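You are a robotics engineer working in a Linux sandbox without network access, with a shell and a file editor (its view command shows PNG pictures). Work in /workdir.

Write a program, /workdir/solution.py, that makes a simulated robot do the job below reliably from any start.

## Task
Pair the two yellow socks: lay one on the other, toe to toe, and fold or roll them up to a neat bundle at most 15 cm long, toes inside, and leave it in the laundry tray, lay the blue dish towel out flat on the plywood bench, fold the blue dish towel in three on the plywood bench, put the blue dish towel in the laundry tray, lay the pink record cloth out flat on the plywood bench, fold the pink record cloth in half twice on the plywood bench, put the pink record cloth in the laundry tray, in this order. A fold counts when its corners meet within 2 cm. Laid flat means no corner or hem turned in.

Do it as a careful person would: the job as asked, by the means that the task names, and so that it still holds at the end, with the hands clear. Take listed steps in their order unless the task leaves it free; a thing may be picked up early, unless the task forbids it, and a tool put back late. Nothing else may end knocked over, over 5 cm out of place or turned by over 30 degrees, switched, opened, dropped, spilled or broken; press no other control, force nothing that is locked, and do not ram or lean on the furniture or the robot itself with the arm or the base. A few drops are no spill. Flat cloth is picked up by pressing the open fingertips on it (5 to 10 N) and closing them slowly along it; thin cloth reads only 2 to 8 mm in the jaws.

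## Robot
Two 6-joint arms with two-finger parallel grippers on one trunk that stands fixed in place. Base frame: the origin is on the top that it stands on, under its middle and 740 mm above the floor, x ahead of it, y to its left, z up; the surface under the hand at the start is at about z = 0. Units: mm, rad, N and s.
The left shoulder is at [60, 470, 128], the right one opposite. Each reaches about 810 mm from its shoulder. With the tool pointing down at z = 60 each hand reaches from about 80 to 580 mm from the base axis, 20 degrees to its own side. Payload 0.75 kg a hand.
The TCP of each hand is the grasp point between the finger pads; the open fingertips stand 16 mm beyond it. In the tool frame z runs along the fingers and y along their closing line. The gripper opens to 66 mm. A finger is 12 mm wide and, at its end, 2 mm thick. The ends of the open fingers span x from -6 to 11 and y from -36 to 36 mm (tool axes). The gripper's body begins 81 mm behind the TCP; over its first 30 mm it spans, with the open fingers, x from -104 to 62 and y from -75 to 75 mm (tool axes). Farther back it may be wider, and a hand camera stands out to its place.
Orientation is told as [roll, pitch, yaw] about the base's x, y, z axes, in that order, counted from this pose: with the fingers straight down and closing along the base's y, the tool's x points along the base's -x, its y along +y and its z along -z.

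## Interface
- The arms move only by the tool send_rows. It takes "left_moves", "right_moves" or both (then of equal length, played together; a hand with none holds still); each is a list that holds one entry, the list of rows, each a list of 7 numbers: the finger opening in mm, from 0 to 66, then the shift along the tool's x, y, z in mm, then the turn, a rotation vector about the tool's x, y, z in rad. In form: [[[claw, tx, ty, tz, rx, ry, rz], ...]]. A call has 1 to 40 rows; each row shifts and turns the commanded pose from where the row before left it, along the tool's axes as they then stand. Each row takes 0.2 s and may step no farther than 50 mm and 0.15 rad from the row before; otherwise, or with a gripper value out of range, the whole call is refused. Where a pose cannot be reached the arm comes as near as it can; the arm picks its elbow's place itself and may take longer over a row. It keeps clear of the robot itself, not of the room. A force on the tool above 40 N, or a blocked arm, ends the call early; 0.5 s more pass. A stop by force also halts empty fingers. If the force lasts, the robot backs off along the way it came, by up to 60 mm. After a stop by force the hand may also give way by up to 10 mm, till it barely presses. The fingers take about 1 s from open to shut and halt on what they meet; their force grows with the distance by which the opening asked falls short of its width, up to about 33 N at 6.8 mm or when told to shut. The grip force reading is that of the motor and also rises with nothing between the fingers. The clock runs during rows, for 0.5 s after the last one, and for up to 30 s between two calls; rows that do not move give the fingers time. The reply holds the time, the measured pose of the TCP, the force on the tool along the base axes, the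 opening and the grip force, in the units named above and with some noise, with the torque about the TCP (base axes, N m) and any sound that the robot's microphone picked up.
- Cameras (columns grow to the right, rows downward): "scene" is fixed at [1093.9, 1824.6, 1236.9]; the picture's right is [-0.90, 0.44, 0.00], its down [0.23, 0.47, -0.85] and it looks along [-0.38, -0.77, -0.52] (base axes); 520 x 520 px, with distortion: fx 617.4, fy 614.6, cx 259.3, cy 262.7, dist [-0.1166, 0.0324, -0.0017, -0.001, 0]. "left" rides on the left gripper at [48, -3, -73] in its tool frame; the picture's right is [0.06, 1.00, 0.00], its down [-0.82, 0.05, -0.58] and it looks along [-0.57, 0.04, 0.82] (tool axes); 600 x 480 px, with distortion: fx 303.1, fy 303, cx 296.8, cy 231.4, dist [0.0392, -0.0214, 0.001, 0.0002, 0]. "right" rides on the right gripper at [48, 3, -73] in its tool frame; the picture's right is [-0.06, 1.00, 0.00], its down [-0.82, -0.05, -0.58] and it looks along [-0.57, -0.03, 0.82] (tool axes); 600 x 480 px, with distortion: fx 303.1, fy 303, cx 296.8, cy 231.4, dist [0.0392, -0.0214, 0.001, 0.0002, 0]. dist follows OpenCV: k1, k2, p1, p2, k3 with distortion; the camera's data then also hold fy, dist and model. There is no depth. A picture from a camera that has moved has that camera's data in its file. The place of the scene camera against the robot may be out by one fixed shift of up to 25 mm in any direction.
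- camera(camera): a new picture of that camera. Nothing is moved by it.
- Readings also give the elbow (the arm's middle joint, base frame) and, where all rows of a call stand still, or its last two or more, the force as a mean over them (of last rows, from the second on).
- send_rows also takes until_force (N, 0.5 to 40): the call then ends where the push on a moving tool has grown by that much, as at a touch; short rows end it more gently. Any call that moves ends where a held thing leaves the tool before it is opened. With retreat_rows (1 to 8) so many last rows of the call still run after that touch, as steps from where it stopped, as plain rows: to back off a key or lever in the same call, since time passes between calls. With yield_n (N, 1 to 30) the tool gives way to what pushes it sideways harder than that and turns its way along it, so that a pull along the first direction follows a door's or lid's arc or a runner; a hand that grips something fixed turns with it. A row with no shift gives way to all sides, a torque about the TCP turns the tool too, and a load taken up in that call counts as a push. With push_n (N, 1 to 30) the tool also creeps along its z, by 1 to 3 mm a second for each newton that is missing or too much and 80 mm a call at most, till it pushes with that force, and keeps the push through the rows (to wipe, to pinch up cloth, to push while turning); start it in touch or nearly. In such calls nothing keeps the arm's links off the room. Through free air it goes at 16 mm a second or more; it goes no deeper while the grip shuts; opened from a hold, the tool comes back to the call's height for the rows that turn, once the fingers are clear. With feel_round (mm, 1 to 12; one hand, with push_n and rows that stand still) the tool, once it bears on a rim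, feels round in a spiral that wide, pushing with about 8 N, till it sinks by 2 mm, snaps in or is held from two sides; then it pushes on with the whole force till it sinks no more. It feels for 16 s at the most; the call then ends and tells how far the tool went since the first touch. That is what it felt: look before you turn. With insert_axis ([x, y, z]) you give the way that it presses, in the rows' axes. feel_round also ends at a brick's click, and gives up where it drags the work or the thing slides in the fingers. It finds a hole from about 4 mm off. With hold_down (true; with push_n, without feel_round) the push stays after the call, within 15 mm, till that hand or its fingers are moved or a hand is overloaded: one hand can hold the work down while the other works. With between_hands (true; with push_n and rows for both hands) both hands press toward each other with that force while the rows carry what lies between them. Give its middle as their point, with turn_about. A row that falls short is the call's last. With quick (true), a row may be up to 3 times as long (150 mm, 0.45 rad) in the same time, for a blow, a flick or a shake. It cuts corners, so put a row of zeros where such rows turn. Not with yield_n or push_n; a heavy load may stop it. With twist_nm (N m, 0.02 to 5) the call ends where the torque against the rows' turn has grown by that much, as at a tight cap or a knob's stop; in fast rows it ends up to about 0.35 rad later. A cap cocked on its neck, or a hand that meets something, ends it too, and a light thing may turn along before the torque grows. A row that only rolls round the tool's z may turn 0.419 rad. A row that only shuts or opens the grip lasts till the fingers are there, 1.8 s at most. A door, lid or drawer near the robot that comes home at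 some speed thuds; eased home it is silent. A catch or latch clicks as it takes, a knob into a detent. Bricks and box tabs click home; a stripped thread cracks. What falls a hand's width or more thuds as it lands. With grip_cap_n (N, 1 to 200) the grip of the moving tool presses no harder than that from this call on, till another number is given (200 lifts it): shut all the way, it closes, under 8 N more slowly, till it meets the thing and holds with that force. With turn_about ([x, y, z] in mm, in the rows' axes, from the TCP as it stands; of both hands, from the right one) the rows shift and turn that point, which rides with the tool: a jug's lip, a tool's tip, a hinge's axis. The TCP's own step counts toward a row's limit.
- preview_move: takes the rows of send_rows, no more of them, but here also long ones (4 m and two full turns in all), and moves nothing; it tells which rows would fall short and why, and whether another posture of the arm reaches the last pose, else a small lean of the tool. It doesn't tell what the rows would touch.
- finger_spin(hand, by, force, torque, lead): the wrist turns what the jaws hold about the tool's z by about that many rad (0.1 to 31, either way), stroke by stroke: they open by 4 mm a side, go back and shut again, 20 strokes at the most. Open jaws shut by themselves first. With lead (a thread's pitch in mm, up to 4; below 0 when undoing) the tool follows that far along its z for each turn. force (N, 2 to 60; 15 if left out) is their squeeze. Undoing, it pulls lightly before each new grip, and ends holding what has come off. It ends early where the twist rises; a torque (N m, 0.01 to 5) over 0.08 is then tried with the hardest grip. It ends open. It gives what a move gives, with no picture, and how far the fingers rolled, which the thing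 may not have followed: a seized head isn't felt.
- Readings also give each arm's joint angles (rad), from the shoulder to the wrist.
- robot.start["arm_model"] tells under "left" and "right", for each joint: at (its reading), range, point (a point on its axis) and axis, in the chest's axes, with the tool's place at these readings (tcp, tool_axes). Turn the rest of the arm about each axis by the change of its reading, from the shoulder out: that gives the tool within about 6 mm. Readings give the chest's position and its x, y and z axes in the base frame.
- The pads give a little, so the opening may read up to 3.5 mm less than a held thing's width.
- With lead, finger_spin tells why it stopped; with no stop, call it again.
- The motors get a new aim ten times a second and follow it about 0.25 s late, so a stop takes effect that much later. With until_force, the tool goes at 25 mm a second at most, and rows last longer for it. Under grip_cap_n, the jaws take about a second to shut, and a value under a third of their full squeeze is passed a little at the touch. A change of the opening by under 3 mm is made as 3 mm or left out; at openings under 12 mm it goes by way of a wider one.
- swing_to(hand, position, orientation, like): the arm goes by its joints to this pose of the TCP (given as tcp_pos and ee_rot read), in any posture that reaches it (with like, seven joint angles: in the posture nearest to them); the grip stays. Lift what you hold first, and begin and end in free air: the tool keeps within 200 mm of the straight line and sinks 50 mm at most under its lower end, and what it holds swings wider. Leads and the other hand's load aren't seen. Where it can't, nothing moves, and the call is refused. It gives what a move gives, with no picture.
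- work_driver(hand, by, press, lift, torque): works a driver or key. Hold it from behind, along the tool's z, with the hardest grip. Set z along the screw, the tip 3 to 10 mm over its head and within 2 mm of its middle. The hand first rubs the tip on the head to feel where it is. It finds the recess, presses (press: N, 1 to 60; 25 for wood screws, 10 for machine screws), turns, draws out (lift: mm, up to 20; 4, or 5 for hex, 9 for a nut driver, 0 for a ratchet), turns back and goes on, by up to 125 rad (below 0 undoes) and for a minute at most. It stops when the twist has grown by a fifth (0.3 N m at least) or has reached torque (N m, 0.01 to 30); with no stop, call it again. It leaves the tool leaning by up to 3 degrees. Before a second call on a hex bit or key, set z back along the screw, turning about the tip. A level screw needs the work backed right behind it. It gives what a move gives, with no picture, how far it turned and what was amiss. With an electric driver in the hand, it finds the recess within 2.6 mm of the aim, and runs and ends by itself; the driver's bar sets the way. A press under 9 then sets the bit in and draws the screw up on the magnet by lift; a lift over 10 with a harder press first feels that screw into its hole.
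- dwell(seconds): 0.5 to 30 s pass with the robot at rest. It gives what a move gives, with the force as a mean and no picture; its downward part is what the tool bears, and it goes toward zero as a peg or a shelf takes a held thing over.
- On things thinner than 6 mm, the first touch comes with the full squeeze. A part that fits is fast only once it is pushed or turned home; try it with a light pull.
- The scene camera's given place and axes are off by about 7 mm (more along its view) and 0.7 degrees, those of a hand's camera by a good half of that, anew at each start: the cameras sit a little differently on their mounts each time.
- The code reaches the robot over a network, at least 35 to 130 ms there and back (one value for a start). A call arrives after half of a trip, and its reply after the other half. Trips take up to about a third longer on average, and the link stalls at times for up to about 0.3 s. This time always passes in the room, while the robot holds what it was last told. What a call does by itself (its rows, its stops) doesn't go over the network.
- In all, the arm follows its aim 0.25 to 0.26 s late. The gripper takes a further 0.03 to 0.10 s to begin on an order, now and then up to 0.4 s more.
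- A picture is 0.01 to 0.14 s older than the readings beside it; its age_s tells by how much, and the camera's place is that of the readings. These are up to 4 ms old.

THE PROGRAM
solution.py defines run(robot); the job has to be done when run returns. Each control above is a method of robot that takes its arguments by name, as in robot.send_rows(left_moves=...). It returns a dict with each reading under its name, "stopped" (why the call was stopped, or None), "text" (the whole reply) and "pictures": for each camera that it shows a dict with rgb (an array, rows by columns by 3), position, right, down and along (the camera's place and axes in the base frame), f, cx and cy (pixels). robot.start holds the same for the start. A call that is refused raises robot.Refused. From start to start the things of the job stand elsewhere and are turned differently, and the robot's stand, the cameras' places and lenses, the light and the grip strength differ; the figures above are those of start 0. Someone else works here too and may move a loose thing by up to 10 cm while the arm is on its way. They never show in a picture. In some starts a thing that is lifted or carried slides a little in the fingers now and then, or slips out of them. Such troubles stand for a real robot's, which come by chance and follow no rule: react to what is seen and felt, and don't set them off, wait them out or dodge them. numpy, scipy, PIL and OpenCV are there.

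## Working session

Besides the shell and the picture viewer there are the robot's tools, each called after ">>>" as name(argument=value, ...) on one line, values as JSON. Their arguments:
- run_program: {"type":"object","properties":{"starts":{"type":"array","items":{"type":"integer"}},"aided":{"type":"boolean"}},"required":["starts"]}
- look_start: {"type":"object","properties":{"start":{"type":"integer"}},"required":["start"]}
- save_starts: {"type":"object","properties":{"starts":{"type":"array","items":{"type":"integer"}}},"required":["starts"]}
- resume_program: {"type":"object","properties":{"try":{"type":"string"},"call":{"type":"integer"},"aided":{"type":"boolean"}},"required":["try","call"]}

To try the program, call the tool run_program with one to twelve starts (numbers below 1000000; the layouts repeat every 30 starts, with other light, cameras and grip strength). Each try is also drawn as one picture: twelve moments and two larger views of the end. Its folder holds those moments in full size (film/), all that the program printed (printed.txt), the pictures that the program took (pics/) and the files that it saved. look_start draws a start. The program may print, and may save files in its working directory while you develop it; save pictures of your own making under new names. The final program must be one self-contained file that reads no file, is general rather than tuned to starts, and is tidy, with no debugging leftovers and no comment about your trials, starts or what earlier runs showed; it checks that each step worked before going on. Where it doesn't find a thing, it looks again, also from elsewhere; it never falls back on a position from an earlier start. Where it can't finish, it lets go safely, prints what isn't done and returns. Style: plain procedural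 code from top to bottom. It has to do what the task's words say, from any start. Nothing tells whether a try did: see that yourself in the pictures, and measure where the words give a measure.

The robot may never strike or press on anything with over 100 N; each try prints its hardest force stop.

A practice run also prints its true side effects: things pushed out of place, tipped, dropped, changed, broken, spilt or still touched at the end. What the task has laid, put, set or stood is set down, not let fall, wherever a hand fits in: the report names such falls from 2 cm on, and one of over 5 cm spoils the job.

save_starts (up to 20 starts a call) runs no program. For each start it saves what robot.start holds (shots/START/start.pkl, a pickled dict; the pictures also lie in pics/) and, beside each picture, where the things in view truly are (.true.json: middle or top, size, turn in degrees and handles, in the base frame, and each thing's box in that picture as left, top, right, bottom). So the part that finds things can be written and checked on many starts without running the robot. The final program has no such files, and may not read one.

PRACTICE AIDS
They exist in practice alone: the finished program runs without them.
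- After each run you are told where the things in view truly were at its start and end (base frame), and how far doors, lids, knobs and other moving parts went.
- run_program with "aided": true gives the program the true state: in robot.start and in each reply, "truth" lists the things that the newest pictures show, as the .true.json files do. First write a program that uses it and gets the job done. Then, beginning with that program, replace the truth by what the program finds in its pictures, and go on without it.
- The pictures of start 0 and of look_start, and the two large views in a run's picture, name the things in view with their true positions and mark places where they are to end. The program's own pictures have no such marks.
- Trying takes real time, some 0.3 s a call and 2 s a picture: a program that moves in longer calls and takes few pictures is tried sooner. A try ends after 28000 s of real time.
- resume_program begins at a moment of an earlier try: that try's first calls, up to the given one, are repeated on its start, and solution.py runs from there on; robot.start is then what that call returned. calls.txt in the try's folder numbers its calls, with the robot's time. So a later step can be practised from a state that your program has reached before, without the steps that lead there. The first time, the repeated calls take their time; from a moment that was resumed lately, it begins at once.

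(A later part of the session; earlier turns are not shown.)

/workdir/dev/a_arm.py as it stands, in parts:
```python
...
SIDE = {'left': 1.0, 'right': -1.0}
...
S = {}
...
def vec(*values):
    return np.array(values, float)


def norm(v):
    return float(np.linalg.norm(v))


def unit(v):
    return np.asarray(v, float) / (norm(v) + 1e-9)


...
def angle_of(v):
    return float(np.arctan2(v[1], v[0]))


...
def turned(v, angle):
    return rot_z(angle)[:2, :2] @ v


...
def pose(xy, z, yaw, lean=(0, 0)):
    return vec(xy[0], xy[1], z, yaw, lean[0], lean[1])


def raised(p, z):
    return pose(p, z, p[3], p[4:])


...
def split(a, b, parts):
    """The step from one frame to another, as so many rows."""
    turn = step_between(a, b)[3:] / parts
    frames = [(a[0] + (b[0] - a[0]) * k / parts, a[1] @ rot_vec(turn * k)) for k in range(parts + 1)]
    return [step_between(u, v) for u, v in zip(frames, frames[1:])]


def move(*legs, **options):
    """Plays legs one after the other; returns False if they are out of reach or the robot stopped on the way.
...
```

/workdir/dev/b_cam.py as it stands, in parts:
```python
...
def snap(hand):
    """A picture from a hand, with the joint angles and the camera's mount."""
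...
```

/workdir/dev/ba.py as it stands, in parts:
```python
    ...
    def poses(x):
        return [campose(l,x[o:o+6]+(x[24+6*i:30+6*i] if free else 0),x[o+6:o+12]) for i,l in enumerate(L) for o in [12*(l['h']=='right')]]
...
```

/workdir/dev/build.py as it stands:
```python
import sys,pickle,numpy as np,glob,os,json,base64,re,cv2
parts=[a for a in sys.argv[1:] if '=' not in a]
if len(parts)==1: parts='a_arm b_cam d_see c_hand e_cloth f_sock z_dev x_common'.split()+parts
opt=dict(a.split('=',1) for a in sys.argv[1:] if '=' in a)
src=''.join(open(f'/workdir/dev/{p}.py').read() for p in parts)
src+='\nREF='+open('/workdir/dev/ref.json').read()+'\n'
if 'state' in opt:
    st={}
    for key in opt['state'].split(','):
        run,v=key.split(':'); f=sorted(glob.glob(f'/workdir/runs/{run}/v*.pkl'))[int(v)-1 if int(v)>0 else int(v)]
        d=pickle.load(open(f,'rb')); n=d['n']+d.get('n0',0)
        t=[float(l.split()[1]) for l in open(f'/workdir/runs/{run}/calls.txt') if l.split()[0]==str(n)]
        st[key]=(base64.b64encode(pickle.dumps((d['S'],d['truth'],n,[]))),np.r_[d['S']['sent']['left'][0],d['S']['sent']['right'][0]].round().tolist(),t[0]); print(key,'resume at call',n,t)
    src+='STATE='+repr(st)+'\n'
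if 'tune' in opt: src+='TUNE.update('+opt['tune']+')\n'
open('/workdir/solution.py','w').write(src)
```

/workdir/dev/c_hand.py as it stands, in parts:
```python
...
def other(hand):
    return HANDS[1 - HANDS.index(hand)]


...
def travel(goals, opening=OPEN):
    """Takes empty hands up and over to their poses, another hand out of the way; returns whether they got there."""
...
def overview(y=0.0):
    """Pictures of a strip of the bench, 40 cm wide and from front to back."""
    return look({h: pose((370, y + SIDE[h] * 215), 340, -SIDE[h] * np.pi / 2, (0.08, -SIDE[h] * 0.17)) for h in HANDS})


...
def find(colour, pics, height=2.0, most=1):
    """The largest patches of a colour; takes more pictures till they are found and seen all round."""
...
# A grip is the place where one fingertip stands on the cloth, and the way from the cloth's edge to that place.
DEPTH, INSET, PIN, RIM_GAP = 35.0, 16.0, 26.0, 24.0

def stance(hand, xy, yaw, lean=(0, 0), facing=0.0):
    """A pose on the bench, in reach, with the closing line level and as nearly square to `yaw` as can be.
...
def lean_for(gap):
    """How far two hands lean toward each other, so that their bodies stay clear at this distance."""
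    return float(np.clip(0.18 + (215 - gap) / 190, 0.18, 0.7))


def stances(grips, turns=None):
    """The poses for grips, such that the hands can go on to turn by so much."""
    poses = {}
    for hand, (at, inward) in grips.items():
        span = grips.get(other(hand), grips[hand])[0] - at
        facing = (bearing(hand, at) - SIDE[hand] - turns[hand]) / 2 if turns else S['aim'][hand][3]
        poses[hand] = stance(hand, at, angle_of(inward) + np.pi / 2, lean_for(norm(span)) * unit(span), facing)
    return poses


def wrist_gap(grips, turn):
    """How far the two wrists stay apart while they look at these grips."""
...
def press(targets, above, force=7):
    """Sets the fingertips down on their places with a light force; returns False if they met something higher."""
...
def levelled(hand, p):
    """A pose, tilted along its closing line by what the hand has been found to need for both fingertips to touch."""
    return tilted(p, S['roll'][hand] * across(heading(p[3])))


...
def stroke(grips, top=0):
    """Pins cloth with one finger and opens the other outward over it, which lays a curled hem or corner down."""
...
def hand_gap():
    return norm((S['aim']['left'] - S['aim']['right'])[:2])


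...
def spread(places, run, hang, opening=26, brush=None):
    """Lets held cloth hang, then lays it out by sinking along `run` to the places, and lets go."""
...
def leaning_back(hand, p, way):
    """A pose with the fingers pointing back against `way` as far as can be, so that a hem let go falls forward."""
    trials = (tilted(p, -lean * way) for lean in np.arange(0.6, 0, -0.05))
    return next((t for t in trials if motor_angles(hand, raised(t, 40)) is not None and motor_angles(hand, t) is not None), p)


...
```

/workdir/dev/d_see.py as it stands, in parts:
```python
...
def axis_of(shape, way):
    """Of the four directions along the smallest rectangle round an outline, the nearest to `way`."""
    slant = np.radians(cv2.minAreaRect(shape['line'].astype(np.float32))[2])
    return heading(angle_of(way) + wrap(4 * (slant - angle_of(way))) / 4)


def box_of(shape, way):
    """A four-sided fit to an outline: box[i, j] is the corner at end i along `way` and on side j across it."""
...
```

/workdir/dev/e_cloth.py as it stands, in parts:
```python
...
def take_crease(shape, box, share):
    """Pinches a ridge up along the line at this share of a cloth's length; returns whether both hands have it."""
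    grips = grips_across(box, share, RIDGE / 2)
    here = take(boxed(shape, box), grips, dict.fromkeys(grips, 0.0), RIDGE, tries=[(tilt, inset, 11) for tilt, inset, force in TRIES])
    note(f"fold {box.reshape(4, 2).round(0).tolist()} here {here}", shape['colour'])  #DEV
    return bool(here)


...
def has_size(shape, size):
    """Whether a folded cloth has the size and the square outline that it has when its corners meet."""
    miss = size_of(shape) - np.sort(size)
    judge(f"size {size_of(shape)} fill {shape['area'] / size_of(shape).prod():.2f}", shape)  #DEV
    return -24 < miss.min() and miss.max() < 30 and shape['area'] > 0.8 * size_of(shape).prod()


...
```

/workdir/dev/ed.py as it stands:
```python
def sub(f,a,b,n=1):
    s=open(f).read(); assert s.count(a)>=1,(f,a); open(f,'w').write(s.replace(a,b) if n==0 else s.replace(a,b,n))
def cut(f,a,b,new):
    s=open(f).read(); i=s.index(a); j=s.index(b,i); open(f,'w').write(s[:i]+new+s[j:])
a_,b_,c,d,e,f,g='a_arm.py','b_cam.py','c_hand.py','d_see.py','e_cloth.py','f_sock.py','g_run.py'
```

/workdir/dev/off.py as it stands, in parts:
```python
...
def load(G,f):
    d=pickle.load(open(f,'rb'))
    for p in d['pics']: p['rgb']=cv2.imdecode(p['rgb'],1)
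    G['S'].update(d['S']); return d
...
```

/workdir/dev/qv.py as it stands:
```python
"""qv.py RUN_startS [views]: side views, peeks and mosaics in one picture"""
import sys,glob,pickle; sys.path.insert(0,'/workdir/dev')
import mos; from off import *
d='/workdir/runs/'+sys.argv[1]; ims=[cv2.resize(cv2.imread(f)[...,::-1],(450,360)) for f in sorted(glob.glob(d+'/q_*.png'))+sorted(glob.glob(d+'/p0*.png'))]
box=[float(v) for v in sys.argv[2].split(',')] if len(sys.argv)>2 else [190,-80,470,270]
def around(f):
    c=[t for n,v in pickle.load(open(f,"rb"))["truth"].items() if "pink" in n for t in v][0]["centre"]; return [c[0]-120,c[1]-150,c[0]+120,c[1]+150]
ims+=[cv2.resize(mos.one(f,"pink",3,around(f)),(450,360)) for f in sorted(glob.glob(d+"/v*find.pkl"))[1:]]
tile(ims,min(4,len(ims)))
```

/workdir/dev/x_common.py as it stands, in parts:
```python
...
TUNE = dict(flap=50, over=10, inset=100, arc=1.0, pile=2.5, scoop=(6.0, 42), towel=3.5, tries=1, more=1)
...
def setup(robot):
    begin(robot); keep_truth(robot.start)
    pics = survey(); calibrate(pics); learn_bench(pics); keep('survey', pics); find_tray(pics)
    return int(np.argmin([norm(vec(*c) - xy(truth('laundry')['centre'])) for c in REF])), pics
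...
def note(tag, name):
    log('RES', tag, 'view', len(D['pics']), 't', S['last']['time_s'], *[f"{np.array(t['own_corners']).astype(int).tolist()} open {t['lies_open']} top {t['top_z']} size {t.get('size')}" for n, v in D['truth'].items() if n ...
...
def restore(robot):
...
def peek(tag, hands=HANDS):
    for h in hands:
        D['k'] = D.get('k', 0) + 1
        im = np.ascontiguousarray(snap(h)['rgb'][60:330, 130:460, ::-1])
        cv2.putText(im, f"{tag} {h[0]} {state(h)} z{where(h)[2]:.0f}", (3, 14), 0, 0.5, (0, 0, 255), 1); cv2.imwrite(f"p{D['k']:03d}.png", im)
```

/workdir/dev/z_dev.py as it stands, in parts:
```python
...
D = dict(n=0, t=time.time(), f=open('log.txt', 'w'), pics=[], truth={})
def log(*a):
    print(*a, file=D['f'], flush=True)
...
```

>>> resume_program(try="028_start126", call=115)

```text
start 126: the program ran to its end; ended at 166 s after 26 calls; force stops 0; side effects: none; picture: runs/034_start126/film.png
truly, at the start (base frame, mm): wash tray top [464.0, 410.0, 4.0], turned 85.0 degrees; yellow sock middle [526.0, 46.0, 3.0], its own corners (two of the hem, then the upper outer ends) [[635.0, 196.0, 6.0], [452.0, 85.0, 2.0], [464.0, -139.0, 3.0], [539.0, -130.0, 6.0]], the middle of its top edge [548.0, 67.0, 2.0], 100% lying open; yellow sock middle [158.0, 211.0, 14.0], its own corners (two of the hem, then the upper outer ends) [[106.0, 230.0, 7.0], [214.0, 196.0, 1.0], [221.0, 246.0, 2.0], [221.0, 182.0, 13.0]], the middle of its top edge [129.0, 195.0, 22.0], 38% lying open; blue dish towel middle [578.0, -303.0, 24.0], its own corners [[550.0, -447.0, 1.0], [510.0, -336.0, 1.0], [518.0, -180.0, 1.0], [544.0, -315.0, 45.0]], 21% lying open; plywood bench top [310.0, 50.0, 0.0], turned 90.0 degrees; pink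 record cloth middle [339.0, -301.0, 15.0], its own corners [[437.0, -355.0, 1.0], [380.0, -302.0, 1.0], [311.0, -188.0, 1.0], [304.0, -273.0, 19.0]], 33% lying open; laundry tray middle [464.0, 410.0, 18.0], turned 85.0 degrees
truly, at the end (base frame, mm): wash tray top [464.0, 410.0, 4.0], turned 85.0 degrees; yellow sock middle [567.0, 470.0, 17.0], its own corners (two of the hem, then the upper outer ends) [[577.0, 498.0, 5.0], [523.0, 433.0, 5.0], [580.0, 470.0, 6.0], [611.0, 460.0, 6.0]], the middle of its top edge [586.0, 451.0, 50.0], 37% lying open; yellow sock middle [553.0, 494.0, 35.0], its own corners (two of the hem, then the upper outer ends) [[501.0, 481.0, 12.0], [587.0, 516.0, 17.0], [538.0, 520.0, 14.0], [591.0, 533.0, 22.0]], the middle of its top edge [556.0, 467.0, 35.0], 30% lying open; blue dish towel middle [578.0, -303.0, 24.0], its own corners [[550.0, -447.0, 1.0], [510.0, -336.0, 1.0], [518.0, -180.0, 1.0], [544.0, -315.0, 45.0]], 21% lying open; plywood bench top [310.0, 50.0, 0.0], turned 90.0 degrees; pink record cloth middle [289.0, 51.0, 2.0], its own corners [[226.0, 183.0, 2.0], [231.0, 180.0, 11.0], [229.0, -82.0, 10.0], [231.0, -79.0, 1.0]], 51% lying open; laundry tray middle [464.0, 410.0, 18.0], turned 85.0 degrees
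truly, parts that move: teal mailer left inner wall turns from 90 (shut) to 0 (open) degrees: 0 at the start, 0 to 0 on the way, 0 at the end
```

```bash
cd /workdir/dev; R=$(ls -d ../runs/*_start126 | tail -1); grep -v '^\[' $R/log.txt | cut -c1-330 | tail -40
```

```text
RES restored 028_start126:16 wall 19:44:08
RES 1.6 0.1 short at 120 [-1.57  0.01 -0.1 ] [ 1.57 -0.    0.1 ] [-0.54  0.06  1.7  -0.09  1.3   1.02] left hand would fall short: row 14, 15, 16, 17, 18, 19, 20, 21, 22, 23, 24, 25, 26 (row 14: the arm would meet the other arm; shor
RES 1.6 0.3 short at 60 [-1.57 -0.01 -0.28] [ 1.57 -0.01  0.29] [-0.44  0.02  1.79 -0.28  1.2   1.19] left hand would fall short: row 20, 21, 22, 23, 24, 25, 26 (row 20: the arm would meet the other arm; short by 11.0 mm and 0.0 rad
RES 1.6 0.45 short at 10 [-1.57 -0.01 -0.43] [ 1.57 -0.01  0.43] [-0.36 -0.01  1.86 -0.45  1.14  1.34] left hand would fall short: row 25, 26 (row 25: the arm would meet the other arm; short by 12.0 mm and 0.0 rad; no clear posture r
RES 1.6 0.6 short at None [-1.57 -0.01 -0.59] [ 1.57 -0.02  0.59] [-0.28 -0.02  1.93 -0.64  1.11  1.51] every row is in reach
RES 1.6 0.75 short at None [-1.58 -0.   -0.74] [ 1.57 -0.02  0.74] [-0.2  -0.02  2.   -0.82  1.11  1.7 ] every row is in reach
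RES 1.6 0.9 short at None [-1.58  0.01 -0.89] [ 1.58 -0.01  0.89] [-0.13 -0.01  2.05 -0.99  1.15  1.86] every row is in reach
RES -1.6 0.1 short at 40 [ 1.56  0.01 -0.1 ] [-1.56 -0.    0.11] [-0.52  0.05  1.7  -0.09  1.31 -2.1 ] left hand would fall short: row 22, 23, 24, 25, 26 (row 22: the arm would meet the other arm; short by 7.0 mm and 0.0 rad; no clea
RES -1.6 0.3 short at None [ 1.57 -0.01 -0.29] [-1.57 -0.01  0.29] [-0.42  0.01  1.8  -0.29  1.2  -1.94] every row is in reach
RES -1.6 0.45 short at None [ 1.57 -0.01 -0.44] [-1.57 -0.01  0.44] [-0.34 -0.01  1.88 -0.47  1.14 -1.77] every row is in reach
RES -1.6 0.6 short at None [ 1.57 -0.01 -0.59] [-1.57 -0.02  0.59] [-0.26 -0.02  1.94 -0.65  1.11 -1.61] every row is in reach
RES -1.6 0.75 short at None [ 1.56  0.   -0.74] [-1.57 -0.02  0.74] [-0.19 -0.02  2.01 -0.83  1.11 -1.43] every row is in reach
RES -1.6 0.9 short at None [ 1.56  0.01 -0.89] [-1.56 -0.02  0.89] [-0.12 -0.01  2.07 -1.    1.15 -1.25] every row is in reach
RES end wall 19:44:48
```

```bash
cd /workdir; for f in $(grep -l "hand on the other arm" runs/*/log.txt); do echo $f; grep -m2 "hand on the other arm" $f | sed -E 's/rows=.*(\| l )/\1/; s/lag\[[^]]*\]//g; s/Fz=[^ ]* //g' | cut -c1-200; done; sed -n 1,60p dev/x3.py | cut -c1-200; grep -n "def " dev/x4.py dev/old_c_hand.py dev/x9.py | cut -c1-150
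```

```text
runs/009_start0/log.txt
[76] | l [377.  93. 222.] [-1.44 -0.04 -0.16]  op=51.8/0.0 | r [386. -98. 224.] [ 1.73 -0.04  0.15]  op=52.4/0.2
[77] | l [412. 100. 164.] [-1.52  0.01 -0.11]  op=51.8/0.0 | r [ 424. -105.  168.] [1.85 0.01 0.1 ]  op=52.4/0.0
runs/009_start1/log.txt
[31] | l [ 323. -192.  129.] [-0.99  0.41 -0.63]  op=49.9/0.1
[49] | l [ 340. -232.  108.] [-0.94  0.44 -0.83]  op=50.5/0.0
runs/009_start10/log.txt
[32] | l [ 306. -185.   76.] [-1.93 -0.18 -0.73]  op=35.6/0.1
runs/009_start13/log.txt
[32] | l [ 330. -239.   76.] [-1.61  0.02 -0.99]  op=65.9/0.0
runs/009_start3/log.txt
[78] | l [437. -36.  59.] [-2.21 -0.34 -0.6 ]  op=35.9/0.1 | r [411. -75.  86.] [-0.69 -0.01 -0.01]  op=35.5/0.1
[84] | l [439. -38.  54.] [-2.2  -0.33 -0.6 ]  op=0.0/21.6 | r [412. -76.  81.] [-0.7  -0.01 -0.01]  op=0.0/21.6
runs/026_start62/log.txt
[209] | l [492.  50. 142.] [-2.64  0.69  0.05]  op=66.0/0.0 | r [334. -58. 157.] [0.17 0.2  0.01]  op=65.8/0.0
runs/027_start104/log.txt
[94] | l [463.  70. 149.] [-2.53  0.33  0.17]  op=66.1/0.0 | r [318. -60. 153.] [0.61 0.14 0.06]  op=66.1/0.1
runs/027_start117/log.txt
[222] | l [474.  78. 143.] [-2.5   0.35  0.2 ]  op=65.8/0.1 | r [319. -56. 163.] [0.62 0.14 0.09]  op=65.8/0.1
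runs/027_start93/log.txt
[309] | l [452.  66. 158.] [-2.39  0.43  0.26]  op=65.9/0.0 | r [338. -87. 167.] [0.67 0.15 0.09]  op=65.9/0.0

def tip_pose(h, tip, d, inset, turn):
    return stance(h, tip + inset * d, angle_of(d) + 1.57 + turn)
def trail(h, top, run_=290, drop=235):
    s = SIDE[h]; yaw = -s * 0.9
    go({h: raised(S['aim'][h], top - 120), 'speed': 350}, {h: pose((280, -s * 70), top, yaw), 'speed': 300}, {'rows': 2}, {h: pose((280, s * (run_ - 70)), top - drop, yaw)})
    g = other(h)
    move({g: pose((285, -s * 140), 230, s * 1.0), 'grip': {g: 66}, 'speed': 500}, {'rows': 1}); keep('trail', [snap(g)])
def park(h): move({h: pose((300, SIDE[h] * 400), 300, 0), 'grip': {h: 66}, 'speed': 500})
def get_tip(g, name, V, pick):
    for n in range(3):
        C = corners(name); i = pick(C); d = unit(xy(truth(name)['centre']) - C[i, :2])
        op, inset, turn, how = V
        ok = pinch({g: tip_pose(g, C[i, :2], d, inset + 8 * n, turn)}, op, how, pics=True)
        C2 = corners(name); log('RES tip', i, V, ok, C[i], '->', C2[i], 'hand', where(g)[:3].round(0))
        if ok[g]: return i
        release([g]); snap(g)
    raise GiveUp('tip')
def lay(w, direction, L, yaws, near, far):
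    a, b = (near, far) if direction > 0 else (far, near)
    a -= direction * 20
    P = lambda x, z: {h: pose((x, Y0 + SIDE[h] * w), z, yaws[h]) for h in HANDS}
    go(P((S['aim']['left'][0] + a) / 2, L * 0.8), P(a, L + 15), {'rows': 2})
    S['robot'].camera(camera='scene'); snap('left')
    log('RES held', [(where(h)[:3].round(0), S['last'][h + '_contact_force'], state(h)) for h in HANDS])
    go(P(a + direction * 40, L - 15), P(b - direction * 60, 45), {**{h: stance(h, (b, Y0 + SIDE[h] * w), yaws[h], 2) for h in HANDS}, 'speed': 120})
Y0 = 40
def cloth(name, k, V):
    blue = name == 'blue'
    park('left')
    p = xy(truth(name)['centre']) + (vec(-20, 60) if k % 2 else 0)
    pinch({'right': stance('right', p, bearing('right', p))}, 50, V[3], top=60)
    trail('right', 430 if blue else 380, 320, 290); tlog(name)
    a = get_tip('left', name, V, lambda C: np.argmax(C[:, 1] - C[:, 2]))
    go({'left': pose((280, 120), 300, -0.9)}); move({'grip': dict(right=60)}); park('right')
    trail('left', 500 if blue else 460); tlog(name)
    c = get_tip('right', name, V, lambda C: np.argmin(C[:, 1] + C[:, 2]))
    P = lambda x, w, z: {h: pose((x, Y0 + SIDE[h] * w), z, -SIDE[h] * 0.9) for h in HANDS}
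    go(P(250, 140, 280))
    for w in range(170 if blue else 140, 280, 10):
        go(P(250, w, 280)); gap = where('left')[1] - where('right')[1]
        log('RES stretch', 2 * w, round(gap), [S['last'][h + '_contact_force'][1] for h in HANDS], [state(h) for h in HANDS])
        if 2 * w - gap > 22: break
    w = gap / 2; snap('left'); snap('right'); S['robot'].camera(camera='scene'); tlog(name)
    go(P(190, w, 260), P(230, w, 200), P(440, w, 40)); release(['right'])
    move({'right': pose((290, -60), 260, 0.9), 'grip': dict(right=66), 'speed': 500}, {'rows': 1}); keep('diag', [snap('right')]); tlog(name)
    C = corners(name); size = sorted(norm(C[i] - C[a]) for i in range(4))
    b = get_tip('right', name, V, lambda C: np.argsort([norm(C[i] - C[a]) for i in range(4)])[1])
    W, L = (280, 400) if blue else (size[1] + 5, size[2] + 5); log('RES size', size)
    yaws = dict(left=-0.4, right=0.4)
    lay(W / 2 - V[1] * 0.7 - 3, -1, L, yaws, 170 + 15, 170 + L); release(HANDS)
    overview('laid', name)
    for it in range(3):
        V = VS[(k + it + 1) % len(VS)]; op, inset, turn, how = V
        C = corners(name)[:, :2]; direction = 1 if it % 2 == 0 else -1
        ids = sorted(np.argsort(-direction * C[:, 0])[:2], key=lambda i: -C[i, 1])
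        e = unit(C[ids[1]] - C[ids[0]]); n = -across(e) * direction
        D_ = dict(left=unit(n + e), right=unit(n - e))
        T = {h: tip_pose(h, C[i], D_[h], inset, turn) for h, i in zip(HANDS, ids)}
        ok = pinch(T, op, how, pics=True); log('RES two', V, ok); tlog(name)
dev/x4.py:3:def nearest(shapes, p): return min(shapes, key=lambda s: np.linalg.norm(s['line'] - p, axis=1).min())
dev/x4.py:4:def tip_of(shape, away):
dev/x4.py:8:def take_tip(h, colour, tip, d, V, hem=0):
dev/x4.py:21:def hem_pose(h, at, e, n, V):
dev/x4.py:24:def take_corners(colour, want, V):
dev/x4.py:36:def both(x, half, z, lean=0.2, tilt=0): return {h: pose((x, Y0 + SIDE[h] * half), z, -SIDE[h] * np.pi / 2, (tilt, -SIDE[h] * lean)) for h
dev/x4.py:37:def lay(direction, W, L, V, wipe):
dev/x4.py:46:def end_corners(shape, direction):
dev/x4.py:50:def fold(colour, direction, share, V, wipe, tilt):
dev/x4.py:61:def cloth(colour, k, pics):
dev/x4.py:101:def socks(k, pics):
dev/x4.py:103:    def sock(i): return sorted(D['truth']['yellow sock'], key=lambda t: -t['centre'][0])[i]
dev/x4.py:104:    def ends(t): C = np.array(t['own_corners'])[:, :2]; return np.array([C[0], C[2:].mean(0)]), C[1], xy(t['neck'])
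dev/x4.py:105:    def end_pose(h, p, neck, toe): d = unit(neck - p); return stance(h, p + (depth + 10 * toe - op / 2) * d, angle_of(d) + 1.57)
dev/x4.py:106:    def transfer(t, E2, z):
dev/x4.py:146:def main(robot):
dev/old_c_hand.py:10:def other(hand):
dev/old_c_hand.py:14:def posture(hand, q):
dev/old_c_hand.py:19:def survey():
dev/old_c_hand.py:31:def stance(hand, xy, yaw, z=0.0, lean=0.0):
dev/old_c_hand.py:43:def rest(hand):
dev/old_c_hand.py:47:def travel(goals):
dev/old_c_hand.py:59:def look(goals):
dev/old_c_hand.py:66:def overview(hands=HANDS, middle=(370, 0)):
dev/old_c_hand.py:72:def holds(hand):
dev/old_c_hand.py:76:def carry(*legs):
dev/old_c_hand.py:89:def press(targets, above):
dev/old_c_hand.py:105:def pinch(targets, opening, top=0):
dev/old_c_hand.py:127:def let_go(hands, wipe=None, opening=26):
dev/old_c_hand.py:139:def set_down(goals, gap=7):
dev/old_c_hand.py:146:def tauten(most):
dev/x9.py:1:def try_pinch(plans):
dev/x9.py:17:def main(robot):
```

```bash
cd /workdir/dev; python3 - <<'EOF'
from ed import *
sub(c,"""        poses[hand] = stance(hand, at, angle_of(inward) + np.pi / 2, lean_for(norm(span)) * unit(span), facing)
""","""        poses[hand] = stance(hand, at, angle_of(inward) + np.pi / 2, lean_for(norm(span)) * unit(span), facing)
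        if 0 < norm(span) < CLOSE:
            # Hands that are this close turn their slim camera sides to each other.
            poses[hand] = pose(at, 0, angle_of(-span), TUNE['lean'] * unit(span))
""")
sub(c,"DEPTH, INSET, PIN, RIM_GAP = 35.0, 16.0, 26.0, 24.0","DEPTH, INSET, PIN, RIM_GAP, CLOSE = 35.0, 16.0, 26.0, 24.0, 115.0")
EOF
cat > x15.py <<'EOF'
def tow(hand, at, way, goal, turn):
    start = levelled(hand, pose(at, 0, angle_of(way) + np.pi / 2))
    if travel({hand: raised(start, 80)}, 60) and press({hand: start}, 25, 8):
        aim = S['aim'][hand]
        end = pose(goal + aim[:2] - at, aim[2], aim[3] + turn, turned(aim[4:], turn))
        move({hand: end, 'speed': 80}, {'rows': 2})
        move({hand: raised(end, 70), 'speed': 150})
def fold_again(shape):
    box, way, goal = box_of(shape, vec(1, 0)), vec(1, 0), vec(410, 0)
    if take_crease(shape, box, 0.5):
        peek('ridge')
        gap, turn = hand_gap(), -angle_of((box[1] - box[0]).sum(0))
        places = {h: pose(goal + vec(0, SIDE[h] * gap / 2), TUNE['z'], p[3] + turn, p[4:]) for h, p in S['aim'].items()}
        D['peek'] = 1
        if spread({h: leaning_back(h, p, way) for h, p in places.items()}, TUNE['run'] * way, 115, 30):
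            snap('left'); note('laid', shape['colour'])  #DEV
            stroke({h: (p[:2] - PIN * way, -way) for h, p in places.items()})
    return find(shape['colour'], overview(0), 7.0)[0]
def main(robot):
    key, pics = restore(robot) if 'STATE' in globals() else setup(robot); log('RES', TUNE)
    shape = find('pink', overview(60), 6.0)[0]; has_size(shape, (1, 1))
    way = axis_of(shape, vec(0, -1))
    tow('right', shape['centre'] + 65 * way, way, vec(440, -10), -angle_of(way))
    shape = find('pink', overview(0), 6.0)[0]; has_size(shape, (1, 1))
    shape = fold_again(shape); has_size(shape, (1, 1))
TUNE.update(lean=0.45, z=10, run=190)
EOF
python3 build.py x15 && python3 dry.py 0 half; grep RES /tmp/dry/log.txt | cut -c1-130 | tail -8; python3 build.py x15 state=028_start126:16; python3 f1.py 028 | cut -c1-200
```

```text
RES size [130. 262.] fill 1.01 sides [[130.0, 130.0], [259.0, 263.0]] off [[74, -273], [48, -199], [63, -82], [46, -202]] view 0 t
RES size [130. 262.] fill 1.01 sides [[130.0, 130.0], [262.0, 262.0]] off [[74, -273], [48, -199], [63, -82], [46, -202]] view 0 t
RES pinch 44.0 11 0.0 {'left': 'err=[-2.  2.] z=-26 F=10 -> 2/20 lean=[-0.   -0.18] roll=0.000', 'right': 'err=[-1. -3.] z=-32 F=1
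RES fold [[212.0, -96.0], [212.0, 166.0], [342.0, -96.0], [342.0, 166.0]] here {'left': array([0., 0.]), 'right': array([0., 0.])}
RES down {'left': array([  0.,   0., -10.]), 'right': array([ -0.,   0., -10.])}
RES laid view 0 t 41.2 [[416, -369, 1], [390, -295, 1], [405, -178, 1], [388, -298, 36]] open 0.28 top 55.0 size None
RES size [130. 262.] fill 1.01 sides [[127.0, 131.0], [262.0, 262.0]] off [[77, -273], [51, -199], [66, -82], [49, -202]] view 0 t
RES end wall 19:47:08
028_start126:16 resume at call 115 [150.9]
028 110 skew   5 true-box [[9,-1],[7,0],[10,0],[4,1]] z [ 1. 11.  1.  1.] | top-bottom R [ 7. -8.] L [ 3. -5.] | [ 1 -0] [3 0] ['1.7', '2.1'] ['0', '0', '0', '0']
028 123 skew   3 true-box [[5,3],[5,-4],[5,0],[9,-4]] z [1. 1. 9. 1.] | top-bottom R [ 2. 15.] L [22. 15.] | [-1  1] [ 1 -1] ['1.8', '1.6'] ['0', '2', '0', '0']
028 126 skew   0 true-box [[8,-1],[12,0],[6,2],[6,1]] z [11. 10.  1.  1.] | top-bottom R [-2. -3.] L [ 5. -3.] | [ 2 -1] [1 1] ['2.2', '2.0'] ['0', '2', '0', '0']
028 128 skew  -6 true-box [[-1,4],[6,-3],[-3,0],[-5,0]] z [12. 12.  3.  1.] | top-bottom R [9. 5.] L [ 3. -2.] | [1 0] [-1 -4] ['1.9', '2.3'] ['-2', '2', '-2', '0']
028 130 skew  -4 true-box [[6,-7],[6,0],[-2,-4],[-5,-1]] z [ 1.  6. 11.  2.] | top-bottom R [ -4. -11.] L [-4. -4.] | [2 0] [3 1] ['1.9', '1.9'] ['-2', '2', '2', '-2']
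028 131 skew   9 true-box [[7,2],[12,2],[0,1],[4,-1]] z [14.  1. 19.  7.] | top-bottom R [-27. -73.] L [-23. -28.] | [ 3 -3] [ 1 -3] ['2.0', '2.0'] ['2', '2', '0', '0']
028 134 skew   8 true-box [[-2,0],[17,-10],[-2,5],[-7,-6]] z [6. 1. 9. 1.] | top-bottom R [-12.  39.] L [118.  31.] | [2 1] ['2.0'] ['2', '2', '0', '-2']
028 136 skew  -5 true-box [[-1,-1],[7,3],[9,2],[-2,2]] z [9. 8. 3. 1.] | top-bottom R [-1. 12.] L [-1. 15.] | [1 1] [5 1] ['1.5', '2.1'] ['-2', '2', '0', '-2']
028 143 skew  -2 true-box [[-1,-4],[-3,-2],[-7,-1],[-4,1]] z [ 1.  1. 11.  1.] | top-bottom R [-17. -21.] L [-1. -9.] | [0 3] [ 2 -1] ['2.0', '2.0'] ['-2', '0', '0', '-2']
028 144 skew   2 true-box [[-9,1],[2,-12],[0,3],[-1,-9]] z [4. 2. 6. 4.] | top-bottom R [-3. -4.] L [-1. -6.] | [2 0] [3 0] ['2.2', '2.2'] ['0', '0', '2', '-2']
028 147 skew  15 true-box [[4,-1],[3,-1],[1,8],[-3,-1]] z [16.  1.  1.  1.] | top-bottom R [  1. -25.] L [-13. -24.] | [2 0] [-1 -0] ['2.1', '1.7'] ['2', '2', '-2', '-2']
```

>>> resume_program(try="028_start126", call=115, aided=true)

```text
start 126: the program ran to its end; ended at 197 s after 42 calls; force stops 0; side effects: none; picture: runs/035_start126/film.png
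truly, at the start (base frame, mm): wash tray top [464.0, 410.0, 4.0], turned 85.0 degrees; yellow sock middle [526.0, 46.0, 3.0], its own corners (two of the hem, then the upper outer ends) [[635.0, 196.0, 6.0], [452.0, 85.0, 2.0], [464.0, -139.0, 3.0], [539.0, -130.0, 6.0]], the middle of its top edge [548.0, 67.0, 2.0], 100% lying open; yellow sock middle [158.0, 211.0, 14.0], its own corners (two of the hem, then the upper outer ends) [[106.0, 230.0, 7.0], [214.0, 196.0, 1.0], [221.0, 246.0, 2.0], [221.0, 182.0, 13.0]], the middle of its top edge [129.0, 195.0, 22.0], 38% lying open; blue dish towel middle [578.0, -303.0, 24.0], its own corners [[550.0, -447.0, 1.0], [510.0, -336.0, 1.0], [518.0, -180.0, 1.0], [544.0, -315.0, 45.0]], 21% lying open; plywood bench top [310.0, 50.0, 0.0], turned 90.0 degrees; pink record cloth middle [339.0, -301.0, 15.0], its own corners [[437.0, -355.0, 1.0], [380.0, -302.0, 1.0], [311.0, -188.0, 1.0], [304.0, -273.0, 19.0]], 33% lying open; laundry tray middle [464.0, 410.0, 18.0], turned 85.0 degrees
truly, at the end (base frame, mm): wash tray top [464.0, 410.0, 4.0], turned 85.0 degrees; yellow sock middle [567.0, 470.0, 17.0], its own corners (two of the hem, then the upper outer ends) [[577.0, 498.0, 5.0], [523.0, 433.0, 5.0], [580.0, 470.0, 6.0], [611.0, 460.0, 6.0]], the middle of its top edge [586.0, 451.0, 50.0], 37% lying open; yellow sock middle [553.0, 494.0, 35.0], its own corners (two of the hem, then the upper outer ends) [[501.0, 481.0, 12.0], [587.0, 516.0, 17.0], [538.0, 520.0, 14.0], [591.0, 533.0, 22.0]], the middle of its top edge [556.0, 467.0, 35.0], 30% lying open; blue dish towel middle [578.0, -303.0, 24.0], its own corners [[550.0, -447.0, 1.0], [510.0, -336.0, 1.0], [518.0, -180.0, 1.0], [544.0, -315.0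, 45.0]], 21% lying open; plywood bench top [310.0, 50.0, 0.0], turned 90.0 degrees; pink record cloth middle [350.0, 19.0, 6.0], its own corners [[273.0, -28.0, 4.0], [296.0, -47.0, 11.0], [305.0, -67.0, 1.0], [252.0, 63.0, 1.0]], 34% lying open; laundry tray middle [464.0, 410.0, 18.0], turned 85.0 degrees
truly, parts that move: teal mailer left inner wall turns from 90 (shut) to 0 (open) degrees: 0 at the start, 0 to 0 on the way, 0 at the end
```

```bash
cd /workdir/dev; R=$(ls -d ../runs/*_start126 | tail -1); echo $R; grep -v '^\[.*cam ' $R/log.txt | sed -E 's/real=[0-9]+//; s/lag\[[^]]*\]//g' | cut -c1-260 | tail -50; python3 qv.py $(basename $R)
```

```text
../runs/035_start126
RES restored 028_start126:16 wall 19:47:33
RES {'flap': 50, 'over': 10, 'inset': 100, 'arc': 1.0, 'pile': 2.5, 'scoop': (6.0, 42), 'towel': 3.5, 'tries': 1, 'more': 1, 'lean': 0.45, 'z': 10, 'run': 190}
[1] rows=5 t=152.6   | l [372. 273. 336.] [-1.57  0.07 -0.15]  Fz=5.7 op=66.0/0.1 | r [ 369. -160.  339.] [1.56 0.08 0.18]  Fz=-7.2 op=66.0/0.0
[4] rows=5 t=154.4   | l [197. 112. 320.] [-1.21  0.01  0.01]  Fz=-7.4 op=66.0/0.0 | r [ 269. -441.  257.] [ 0.3  -0.01  0.02]  Fz=3.0 op=66.0/0.1
RES size [133.31 268.23] fill 0.99 sides [[129.0, 133.0], [267.0, 263.0]] off [[9, -2], [14, -5], [8, 0], [10, 3]] view 3 t 154.4 [[226, 183, 2], [231, 180, 11], [229, -82, 10], [231, -79, 1]] open 0.51 top 11.0 size None
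[6] rows=6 t=156.9   | l [270. 438. 261.] [-0.31 -0.    0.  ]  Fz=3.4 op=59.0/0.1 | r [284. -16.  81.] [0.01 0.   0.01]  Fz=-1.2 op=59.0/0.2
[7] rows=1 t=157.7   | r [285. -14.  35.] [0.01 0.   0.02]  Fz=3.1 op=59.0/0.0
[8] rows=3 t=158.8   | r [284. -16.   2.] [0.01 0.   0.01]  Fz=2.8 op=59.0/0.2
[9] rows=2 t=159.8   | r [284. -16.   1.] [0.   0.01 0.02]  Fz=10.3 op=59.3/0.6
[10] rows=14 t=163.1   | r [434.  -7.   1.] [1.58 0.   0.02]  Fz=5.4 op=59.0/0.0
[11] rows=3 t=164.3   | r [438. -15.  54.] [1.57 0.04 0.06]  Fz=-1.4 op=59.0/0.2
[12] rows=6 t=166.0   | l [370. 214. 341.] [-1.57  0.08 -0.16]  Fz=-6.9 op=63.5/0.1 | r [ 373. -218.  334.] [1.56 0.07 0.17]  Fz=1.6 op=63.5/0.0
[15] rows=5 t=167.8   | l [273. 439. 264.] [-0.31  0.   -0.  ]  Fz=2.3 op=63.5/0.2 | r [195. -61. 321.] [1.26 0.02 0.06]  Fz=-7.0 op=63.5/0.0
RES size [137.49 266.62] fill 0.96 sides [[268.0, 252.0], [134.0, 133.0]] off [[7, 5], [11, 8], [9, 9], [6, 11]] view 6 t 167.8 [[231, -15, 2], [235, -12, 11], [493, -76, 9], [490, -74, 1]] open 0.52 top 11.0 size None
[17] rows=9 t=170.4   | l [411. 118. 134.] [ 1.35 -0.1  -0.42]  Fz=-1.2 op=63.5/0.1 | r [ 366. -103.  141.] [-1.78  0.1   0.45]  Fz=1.8 op=63.5/0.1
    drift left [0. 2.] 0.98
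    drift right [2. 0.] 0.98
[20] rows=2 t=171.6   | l [380.  58.  64.] [ 1.34 -0.09 -0.43]  Fz=2.3 op=43.4/0.0 | r [357. -38.  62.] [-1.78  0.09  0.44]  Fz=0.3 op=44.2/0.0
[21] rows=1 t=172.4   | l [380.  57.  22.] [ 1.35 -0.09 -0.44]  Fz=2.6 op=43.4/0.1 | r [361. -33.  24.] [-1.78  0.1   0.45]  Fz=2.7 op=44.2/0.0
[22] rows=3 t=173.5   | l [378.  59.   4.] [ 1.36 -0.09 -0.45]  Fz=11.2 op=43.9/0.7 | r [360. -33.   4.] [-1.78  0.11  0.46]  Fz=7.6 op=44.0/0.0
[23] rows=2 t=174.5   | l [378.  59.   4.] [ 1.36 -0.09 -0.45]  Fz=11.3 op=43.8/0.6 | r [361. -32.   4.] [-1.79  0.11  0.47]  Fz=11.0 op=44.2/0.5
[24] rows=13 t=177.6   | l [412.  51.  32.] [ 1.35 -0.09 -0.43]  Fz=-0.4 op=2.2/23.2 | r [392. -45.  21.] [-1.79  0.08  0.43]  Fz=-4.2 op=1.9/23.3
RES pinch 44.0 11 0.0 {'left': 'err=[0. 0.] z=4 F=11.3 -> 2.2/23.2 lean=[-0.1  -0.44] roll=0.000', 'right': 'err=[1. 2.] z=4 F=11.0 -> 1.9/23.3 lean=[0.1  0.44] roll=0.000'}
RES fold [[224.0, -20.0], [260.0, 109.0], [484.0, -85.0], [505.0, 46.0]] here {'left': array([0., 2.]), 'right': array([2., 0.])} view 7 t 177.6 [[272, 1, 2], [288, -11, 11], [501, -72, 11], [506, -70, 1]] open 0.43 top 49.0 size None
[27] rows=15 t=181.3   | l [400.  49.  28.] [ 1.61 -0.69 -0.43]  Fz=0.9 op=2.2/22.4 | r [399. -49.  30.] [-1.54 -0.51  0.45]  Fz=0.6 op=2.0/23.1
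[28] rows=1 t=182.2   | l [410.  46.  13.] [ 1.6  -0.69 -0.43]  Fz=0.3 op=2.2/22.9 | r [409. -45.  15.] [-1.54 -0.51  0.45]  Fz=0.3 op=2.0/22.8
RES down {'left': array([ 0., -1.,  3.]), 'right': array([-1.,  2.,  5.])}
[31] rows=3 t=183.8   | l [451.  48.  71.] [ 1.61 -0.59 -0.54]  Fz=0.7 op=30.1/0.0 | r [438. -46.  71.] [-1.54 -0.51  0.45]  Fz=-0.2 op=30.0/0.1
RES laid view 7 t 183.8 [[275, -27, 4], [299, -49, 10], [308, -66, 1], [256, 63, 1]] open 0.33 top 26.0 size None
[33] rows=4 t=185.4   | l [384.  47.  48.] [ 1.56  0.01 -0.43]  Fz=-1.3 op=3.1/0.1 | r [381. -47.  51.] [-1.56  0.01  0.45]  Fz=-2.3 op=4.8/0.1
[34] rows=1 t=186.2   | l [386.  46.  31.] [ 1.56  0.03 -0.45]  Fz=2.9 op=3.1/0.0 | r [383. -46.  34.] [-1.56  0.03  0.47]  Fz=1.9 op=4.8/0.1
[35] rows=3 t=187.9   | l [384.  48.   5.] [ 1.57  0.04 -0.45]  Fz=9.9 op=3.4/0.4 | r [383. -49.   5.] [-1.57  0.03  0.47]  Fz=2.5 op=4.6/0.2
[36] rows=2 t=189.3   | l [384.  48.   5.] [ 1.57  0.04 -0.45]  Fz=7.8 op=3.2/0.3 | r [386. -49.   5.] [-1.57  0.04  0.47]  Fz=7.1 op=4.6/0.0
[37] rows=11 t=192.2   | l [409.  54.  43.] [ 1.57  0.01 -0.42]  Fz=-3.6 op=66.0/0.0 | r [410. -54.  46.] [-1.57  0.01  0.44]  Fz=-4.8 op=65.9/0.1
[38] rows=10 t=194.7   | l [373. 211. 332.] [-1.57  0.06 -0.15]  Fz=-3.6 op=66.0/0.0 | r [ 372. -216.  333.] [1.57 0.06 0.17]  Fz=-3.8 op=65.9/0.1
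[41] rows=5 t=196.5   | l [271. 439. 260.] [-0.31 -0.   -0.  ]  Fz=3.7 op=66.0/0.0 | r [219. -67. 323.] [1.2  0.   0.01]  Fz=-8.5 op=65.9/0.0
RES size [173.75 179.27] fill 0.75 sides [[193.0, 163.0], [165.0, 193.0]] off [[-9, 7], [14, -12], [23, -32], [7, -63]] view 10 t 196.5 [[273, -28, 4], [296, -47, 11], [305, -67, 1], [252, 63, 1]] open 0.34 top 22.0 size None
RES end wall 19:50:56
```

View /workdir/pics/v.png

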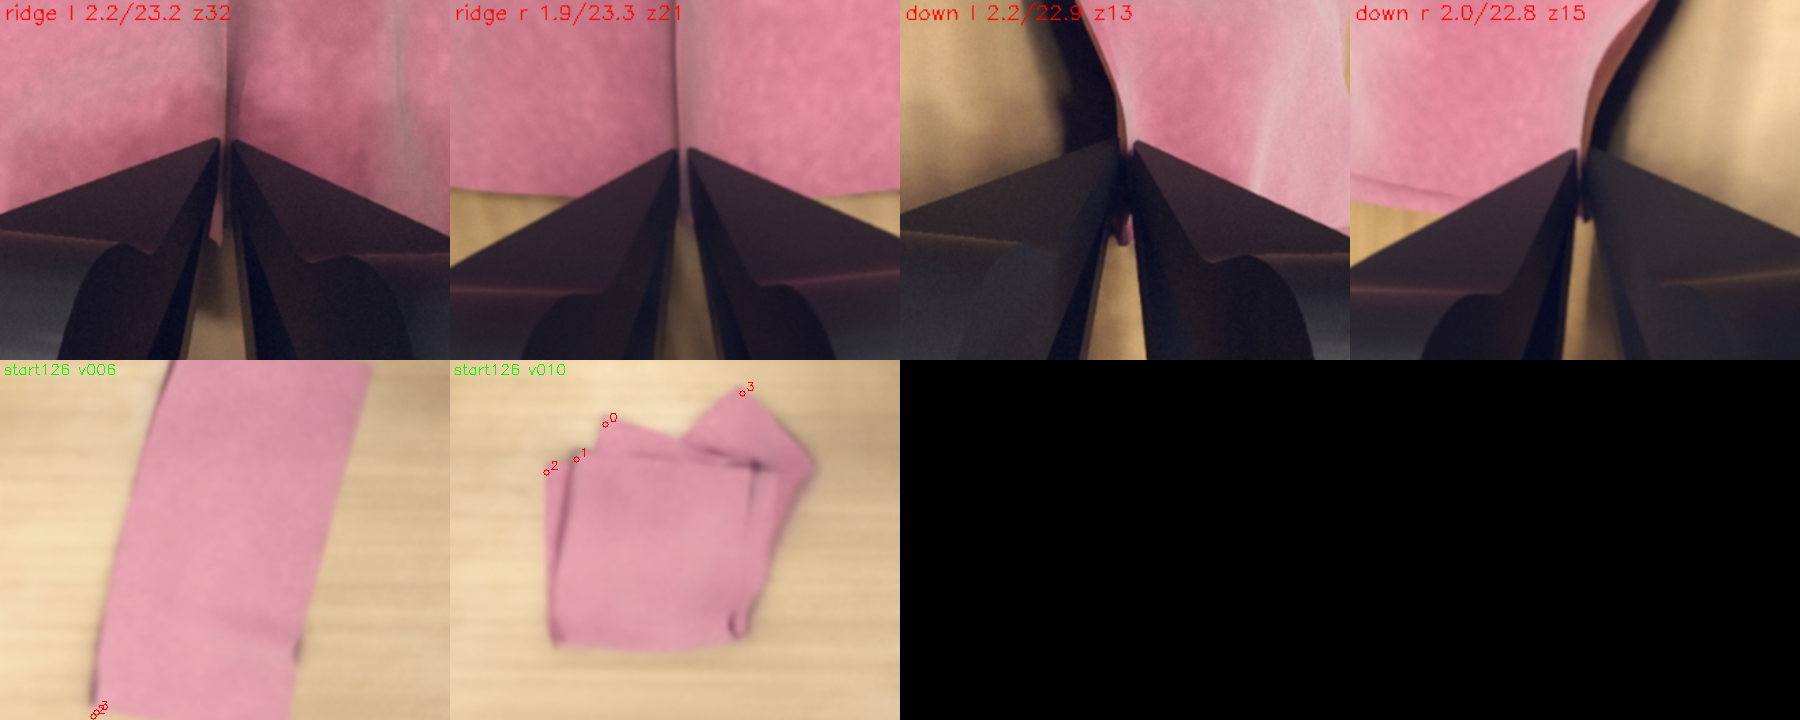

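```bash
cd /workdir; cat dev/x9.py dev/x8.py dev/x10.py dev/x7.py| cut -c1-260; for d in $(grep -l "RES shut" runs/0[12]*/log.txt | xargs -n1 dirname | sed 's/_start.*//; s/.*\///' | sort -u); do echo RUN $d; done; grep -h "RES pinch 6[02]" runs/030*/log.txt runs/026*/log.txt | sed -E 's/err=[^]]*\]//; s/lean.*//' | awk '$5>0' | cut -c1-90 | head -20
```

```text
def try_pinch(plans):
    """plans: hand -> (edge point, inward, outer finger's depth, opening, share of the sweep made by the outer finger, tilt, turn)"""
    T, sweep, op = {}, {}, {}
    for h, (edge, inward, outer, opening, share, tilt, turn) in plans.items():
        d = turned(inward, turn)
        mid = edge + (outer + opening / 2) * inward if not turn else edge + outer * inward
        T[h] = tilted(stance(h, mid, angle_of(d) + np.pi / 2, facing=bearing(h, mid)), tilt * d); sweep[h] = (share - 0.5) * opening * d; op[h] = opening
    travel({h: raised(p, 70) for h, p in T.items()}); move({'grip': op, **{h: raised(p, 60) for h, p in T.items()}})
    press(T, 16)
    if TUNE['more']: move({h: raised(S['aim'][h], S['aim'][h][2] - TUNE['more']) for h in T}, {'rows': 1})
    F = {h: S['last'][h + '_contact_force'][2] for h in T}; peek('on', T)
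    shut = {h: shifted(S['aim'][h], sweep[h]) for h in T}; closed = dict.fromkeys(T, 0)
    ok = move({**shut, 'grip': closed, 'rows': TUNE['rows']}, {'rows': 2})
    move({'grip': closed}, {**{h: raised(p, 45) for h, p in shut.items()}, 'speed': 60}, {'rows': 1}); peek('up', T)
    log('RES try', ok, {h: (plans[h][2:], F[h], state(h)) for h in T}, corners('pink')[:, 2])
    move({**{h: raised(p, 8) for h, p in shut.items()}, 'speed': 100}); move({'grip': dict.fromkeys(T, 40)}, {h: raised(p, 70) for h, p in shut.items()})
def main(robot):
    key, pics = restore(robot); TUNE.update(lax=1, more=0, rows=8, tilt=0.6, nostroke=1); log('RES', TUNE)
    shape = fold(find('pink', overview(60))[0], *RECORD_CLOTH['folds'][0][:3]); has_size(shape, (1, 1))
    b = box_of(shape, vec(1, 0)); X, Y = unit(b[1, 0] - b[0, 0]), unit(b[0, 1] - b[0, 0])
    ends = lambda s: dict(left=(b[0, 1] + s * (b[1, 1] - b[0, 1]), -Y), right=(b[0, 0] + s * (b[1, 0] - b[0, 0]), Y))
    e = ends(0.35); try_pinch(dict(left=(*e['left'], 5, 44, 0.5, 0, 0), right=(*e['right'], 5, 60, 1, 0, 0)))
    e = ends(0.72); try_pinch(dict(left=(*e['left'], 8, 44, 0.5, 0, 1.57), right=(*e['right'], -12, 66, 1, 0.04, 0)))
    TUNE['more'] = 6
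    for s, V in ((0.3, (5, 50, 0.5, 0, 0)), (0.7, (-10, 66, 0.5, 0.03, 0))):
        try_pinch({'left' if s > 0.5 else 'right': (b[0, 0] + s * (b[0, 1] - b[0, 0]), X, *V)})
def main(robot):
    key, pics = restore(robot); TUNE.update(lax=1); log('RES', TUNE)
    cloth = RECORD_CLOTH
    shape = find('pink', overview(60))[0]
    for way, share, hands, size in cloth['folds'][TUNE.get('first', 0):TUNE.get('last', 9)]:
        shape = fold(shape, way, share, hands); has_size(shape, size)
    if TUNE.get('last', 9) > 2:
        has_size(put_in_tray(shape, *cloth['place']), size)
def main(robot):
    log('RES begin wall', time.strftime('%H:%M:%S')); robot.dwell(seconds=8)
def main(robot):
    s, pics = setup(robot); global has_size; has_size = lambda *a: True; log('RES', s)
    import sys
    if 'blue' in sys.argv:
        sh = find('blue', overview())[0]
        lay(TOWEL, sh, *best_hold(TOWEL, sh, 0, []))
        for w in (1, -1): fold_in_three(sh, vec(w, 0))
        put_in_tray(find('pink', pics)[0], 85, 88, 15.0, 50)
    if 'pink' in sys.argv:
        sh = find('pink', overview())[0]; lay(RECORD_CLOTH, sh, *best_hold(RECORD_CLOTH, sh, 0, [vec(0, 0)]))
        sh, held = flatten(RECORD_CLOTH, sh)
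        fold_in_half(sh)
    if 'half' in sys.argv:
        sh = find('pink', overview())[0]; fold_over(sh); put_in_tray(sh, 85, -52, 2.0, 36)
    if 'sock' in sys.argv: clear_socks(); pair_socks(overview(60))
RUN 027
RES pinch 62 7 6.0 {'left': ' z=4 F=9.2 -> 2.4/23.3 
```

```bash
cd /workdir; python3 - <<'EOF'
import json,glob
for s in (0,6,7,19):
    t=json.load(open(f'shots/{s}/pics/000_scene.true.json'))['things']
    print(s,[{k:v for k,v in x.items() if k not in('box',)} for x in t if 'bench' in x['name']])
print([{k:v for k,v in x.items()} for x in t if 'pink' in x['name']])
EOF
ls runs/032_start126/pics | head -40; python3 - <<'EOF'
import cv2,glob,numpy as np
fs=sorted(glob.glob('/workdir/runs/032_start126/pics/*right.png')); print([f.split('/')[-1] for f in fs])
EOF
```

```text
0 [{'name': 'plywood bench', 'top': [310.0, 50.0, 0.0], 'size': [1190.0, 790.0], 'yaw': 90.0}]
6 [{'name': 'plywood bench', 'top': [310.0, 50.0, 0.0], 'size': [1190.0, 790.0], 'yaw': 90.0}]
7 [{'name': 'plywood bench', 'top': [310.0, 50.0, 0.0], 'size': [1190.0, 790.0], 'yaw': 90.0}]
19 [{'name': 'plywood bench', 'top': [310.0, 50.0, 0.0], 'size': [1190.0, 790.0], 'yaw': 90.0}]
[{'name': 'pink record cloth', 'centre': [307.0, -266.0, 15.0], 'corners': [[262.0, -329.0, 12.0], [351.0, -353.0, 1.0], [375.0, -178.0, 1.0], [297.0, -157.0, 5.0]], 'top_z': 57.0, 'own_corners': [[351.0, -353.0, 1.0], [331.0, -291.0, 1.0], [347.0, -161.0, 1.0], [329.0, -275.0, 33.0]], 'lies_open': 0.29, 'box': [185, 234, 216, 262]}]
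139_left.json
139_left.png
141_left.json
141_left.png
142_right.json
142_right.png
144_left.json
144_left.png
146_right.json
146_right.png
152_right.json
152_right.png
154_right.json
154_right.png
158_right.json
158_right.png
161_right.json
161_right.png
163_right.json
163_right.png
165_right.json
165_right.png
168_right.json
168_right.png
169_right.json
169_right.png
172_right.json
172_right.png
174_right.json
174_right.png
176_right.json
176_right.png
178_right.json
178_right.png
184_right.json
184_right.png
186_right.json
186_right.png
190_left.json
190_left.png
['142_right.png', '146_right.png', '152_right.png', '154_right.png', '158_right.png', '161_right.png', '163_right.png', '165_right.png', '168_right.png', '169_right.png', '172_right.png', '174_right.png', '176_right.png', '178_right.png', '184_right.png', '186_right.png']
```

```bash
cd /workdir; python3 - <<'EOF'
import cv2,numpy as np
ims=[cv2.imread(f'/workdir/runs/032_start126/pics/{n}_right.png') for n in (161,163,165)]
ims=[np.rot90((255*(i/255)**0.55).astype(np.uint8)) for i in ims]
cv2.imwrite('/workdir/pics/v.png',cv2.resize(np.hstack(ims),None,fx=1.25,fy=1.25))
EOF
```

```text
(no output)
```

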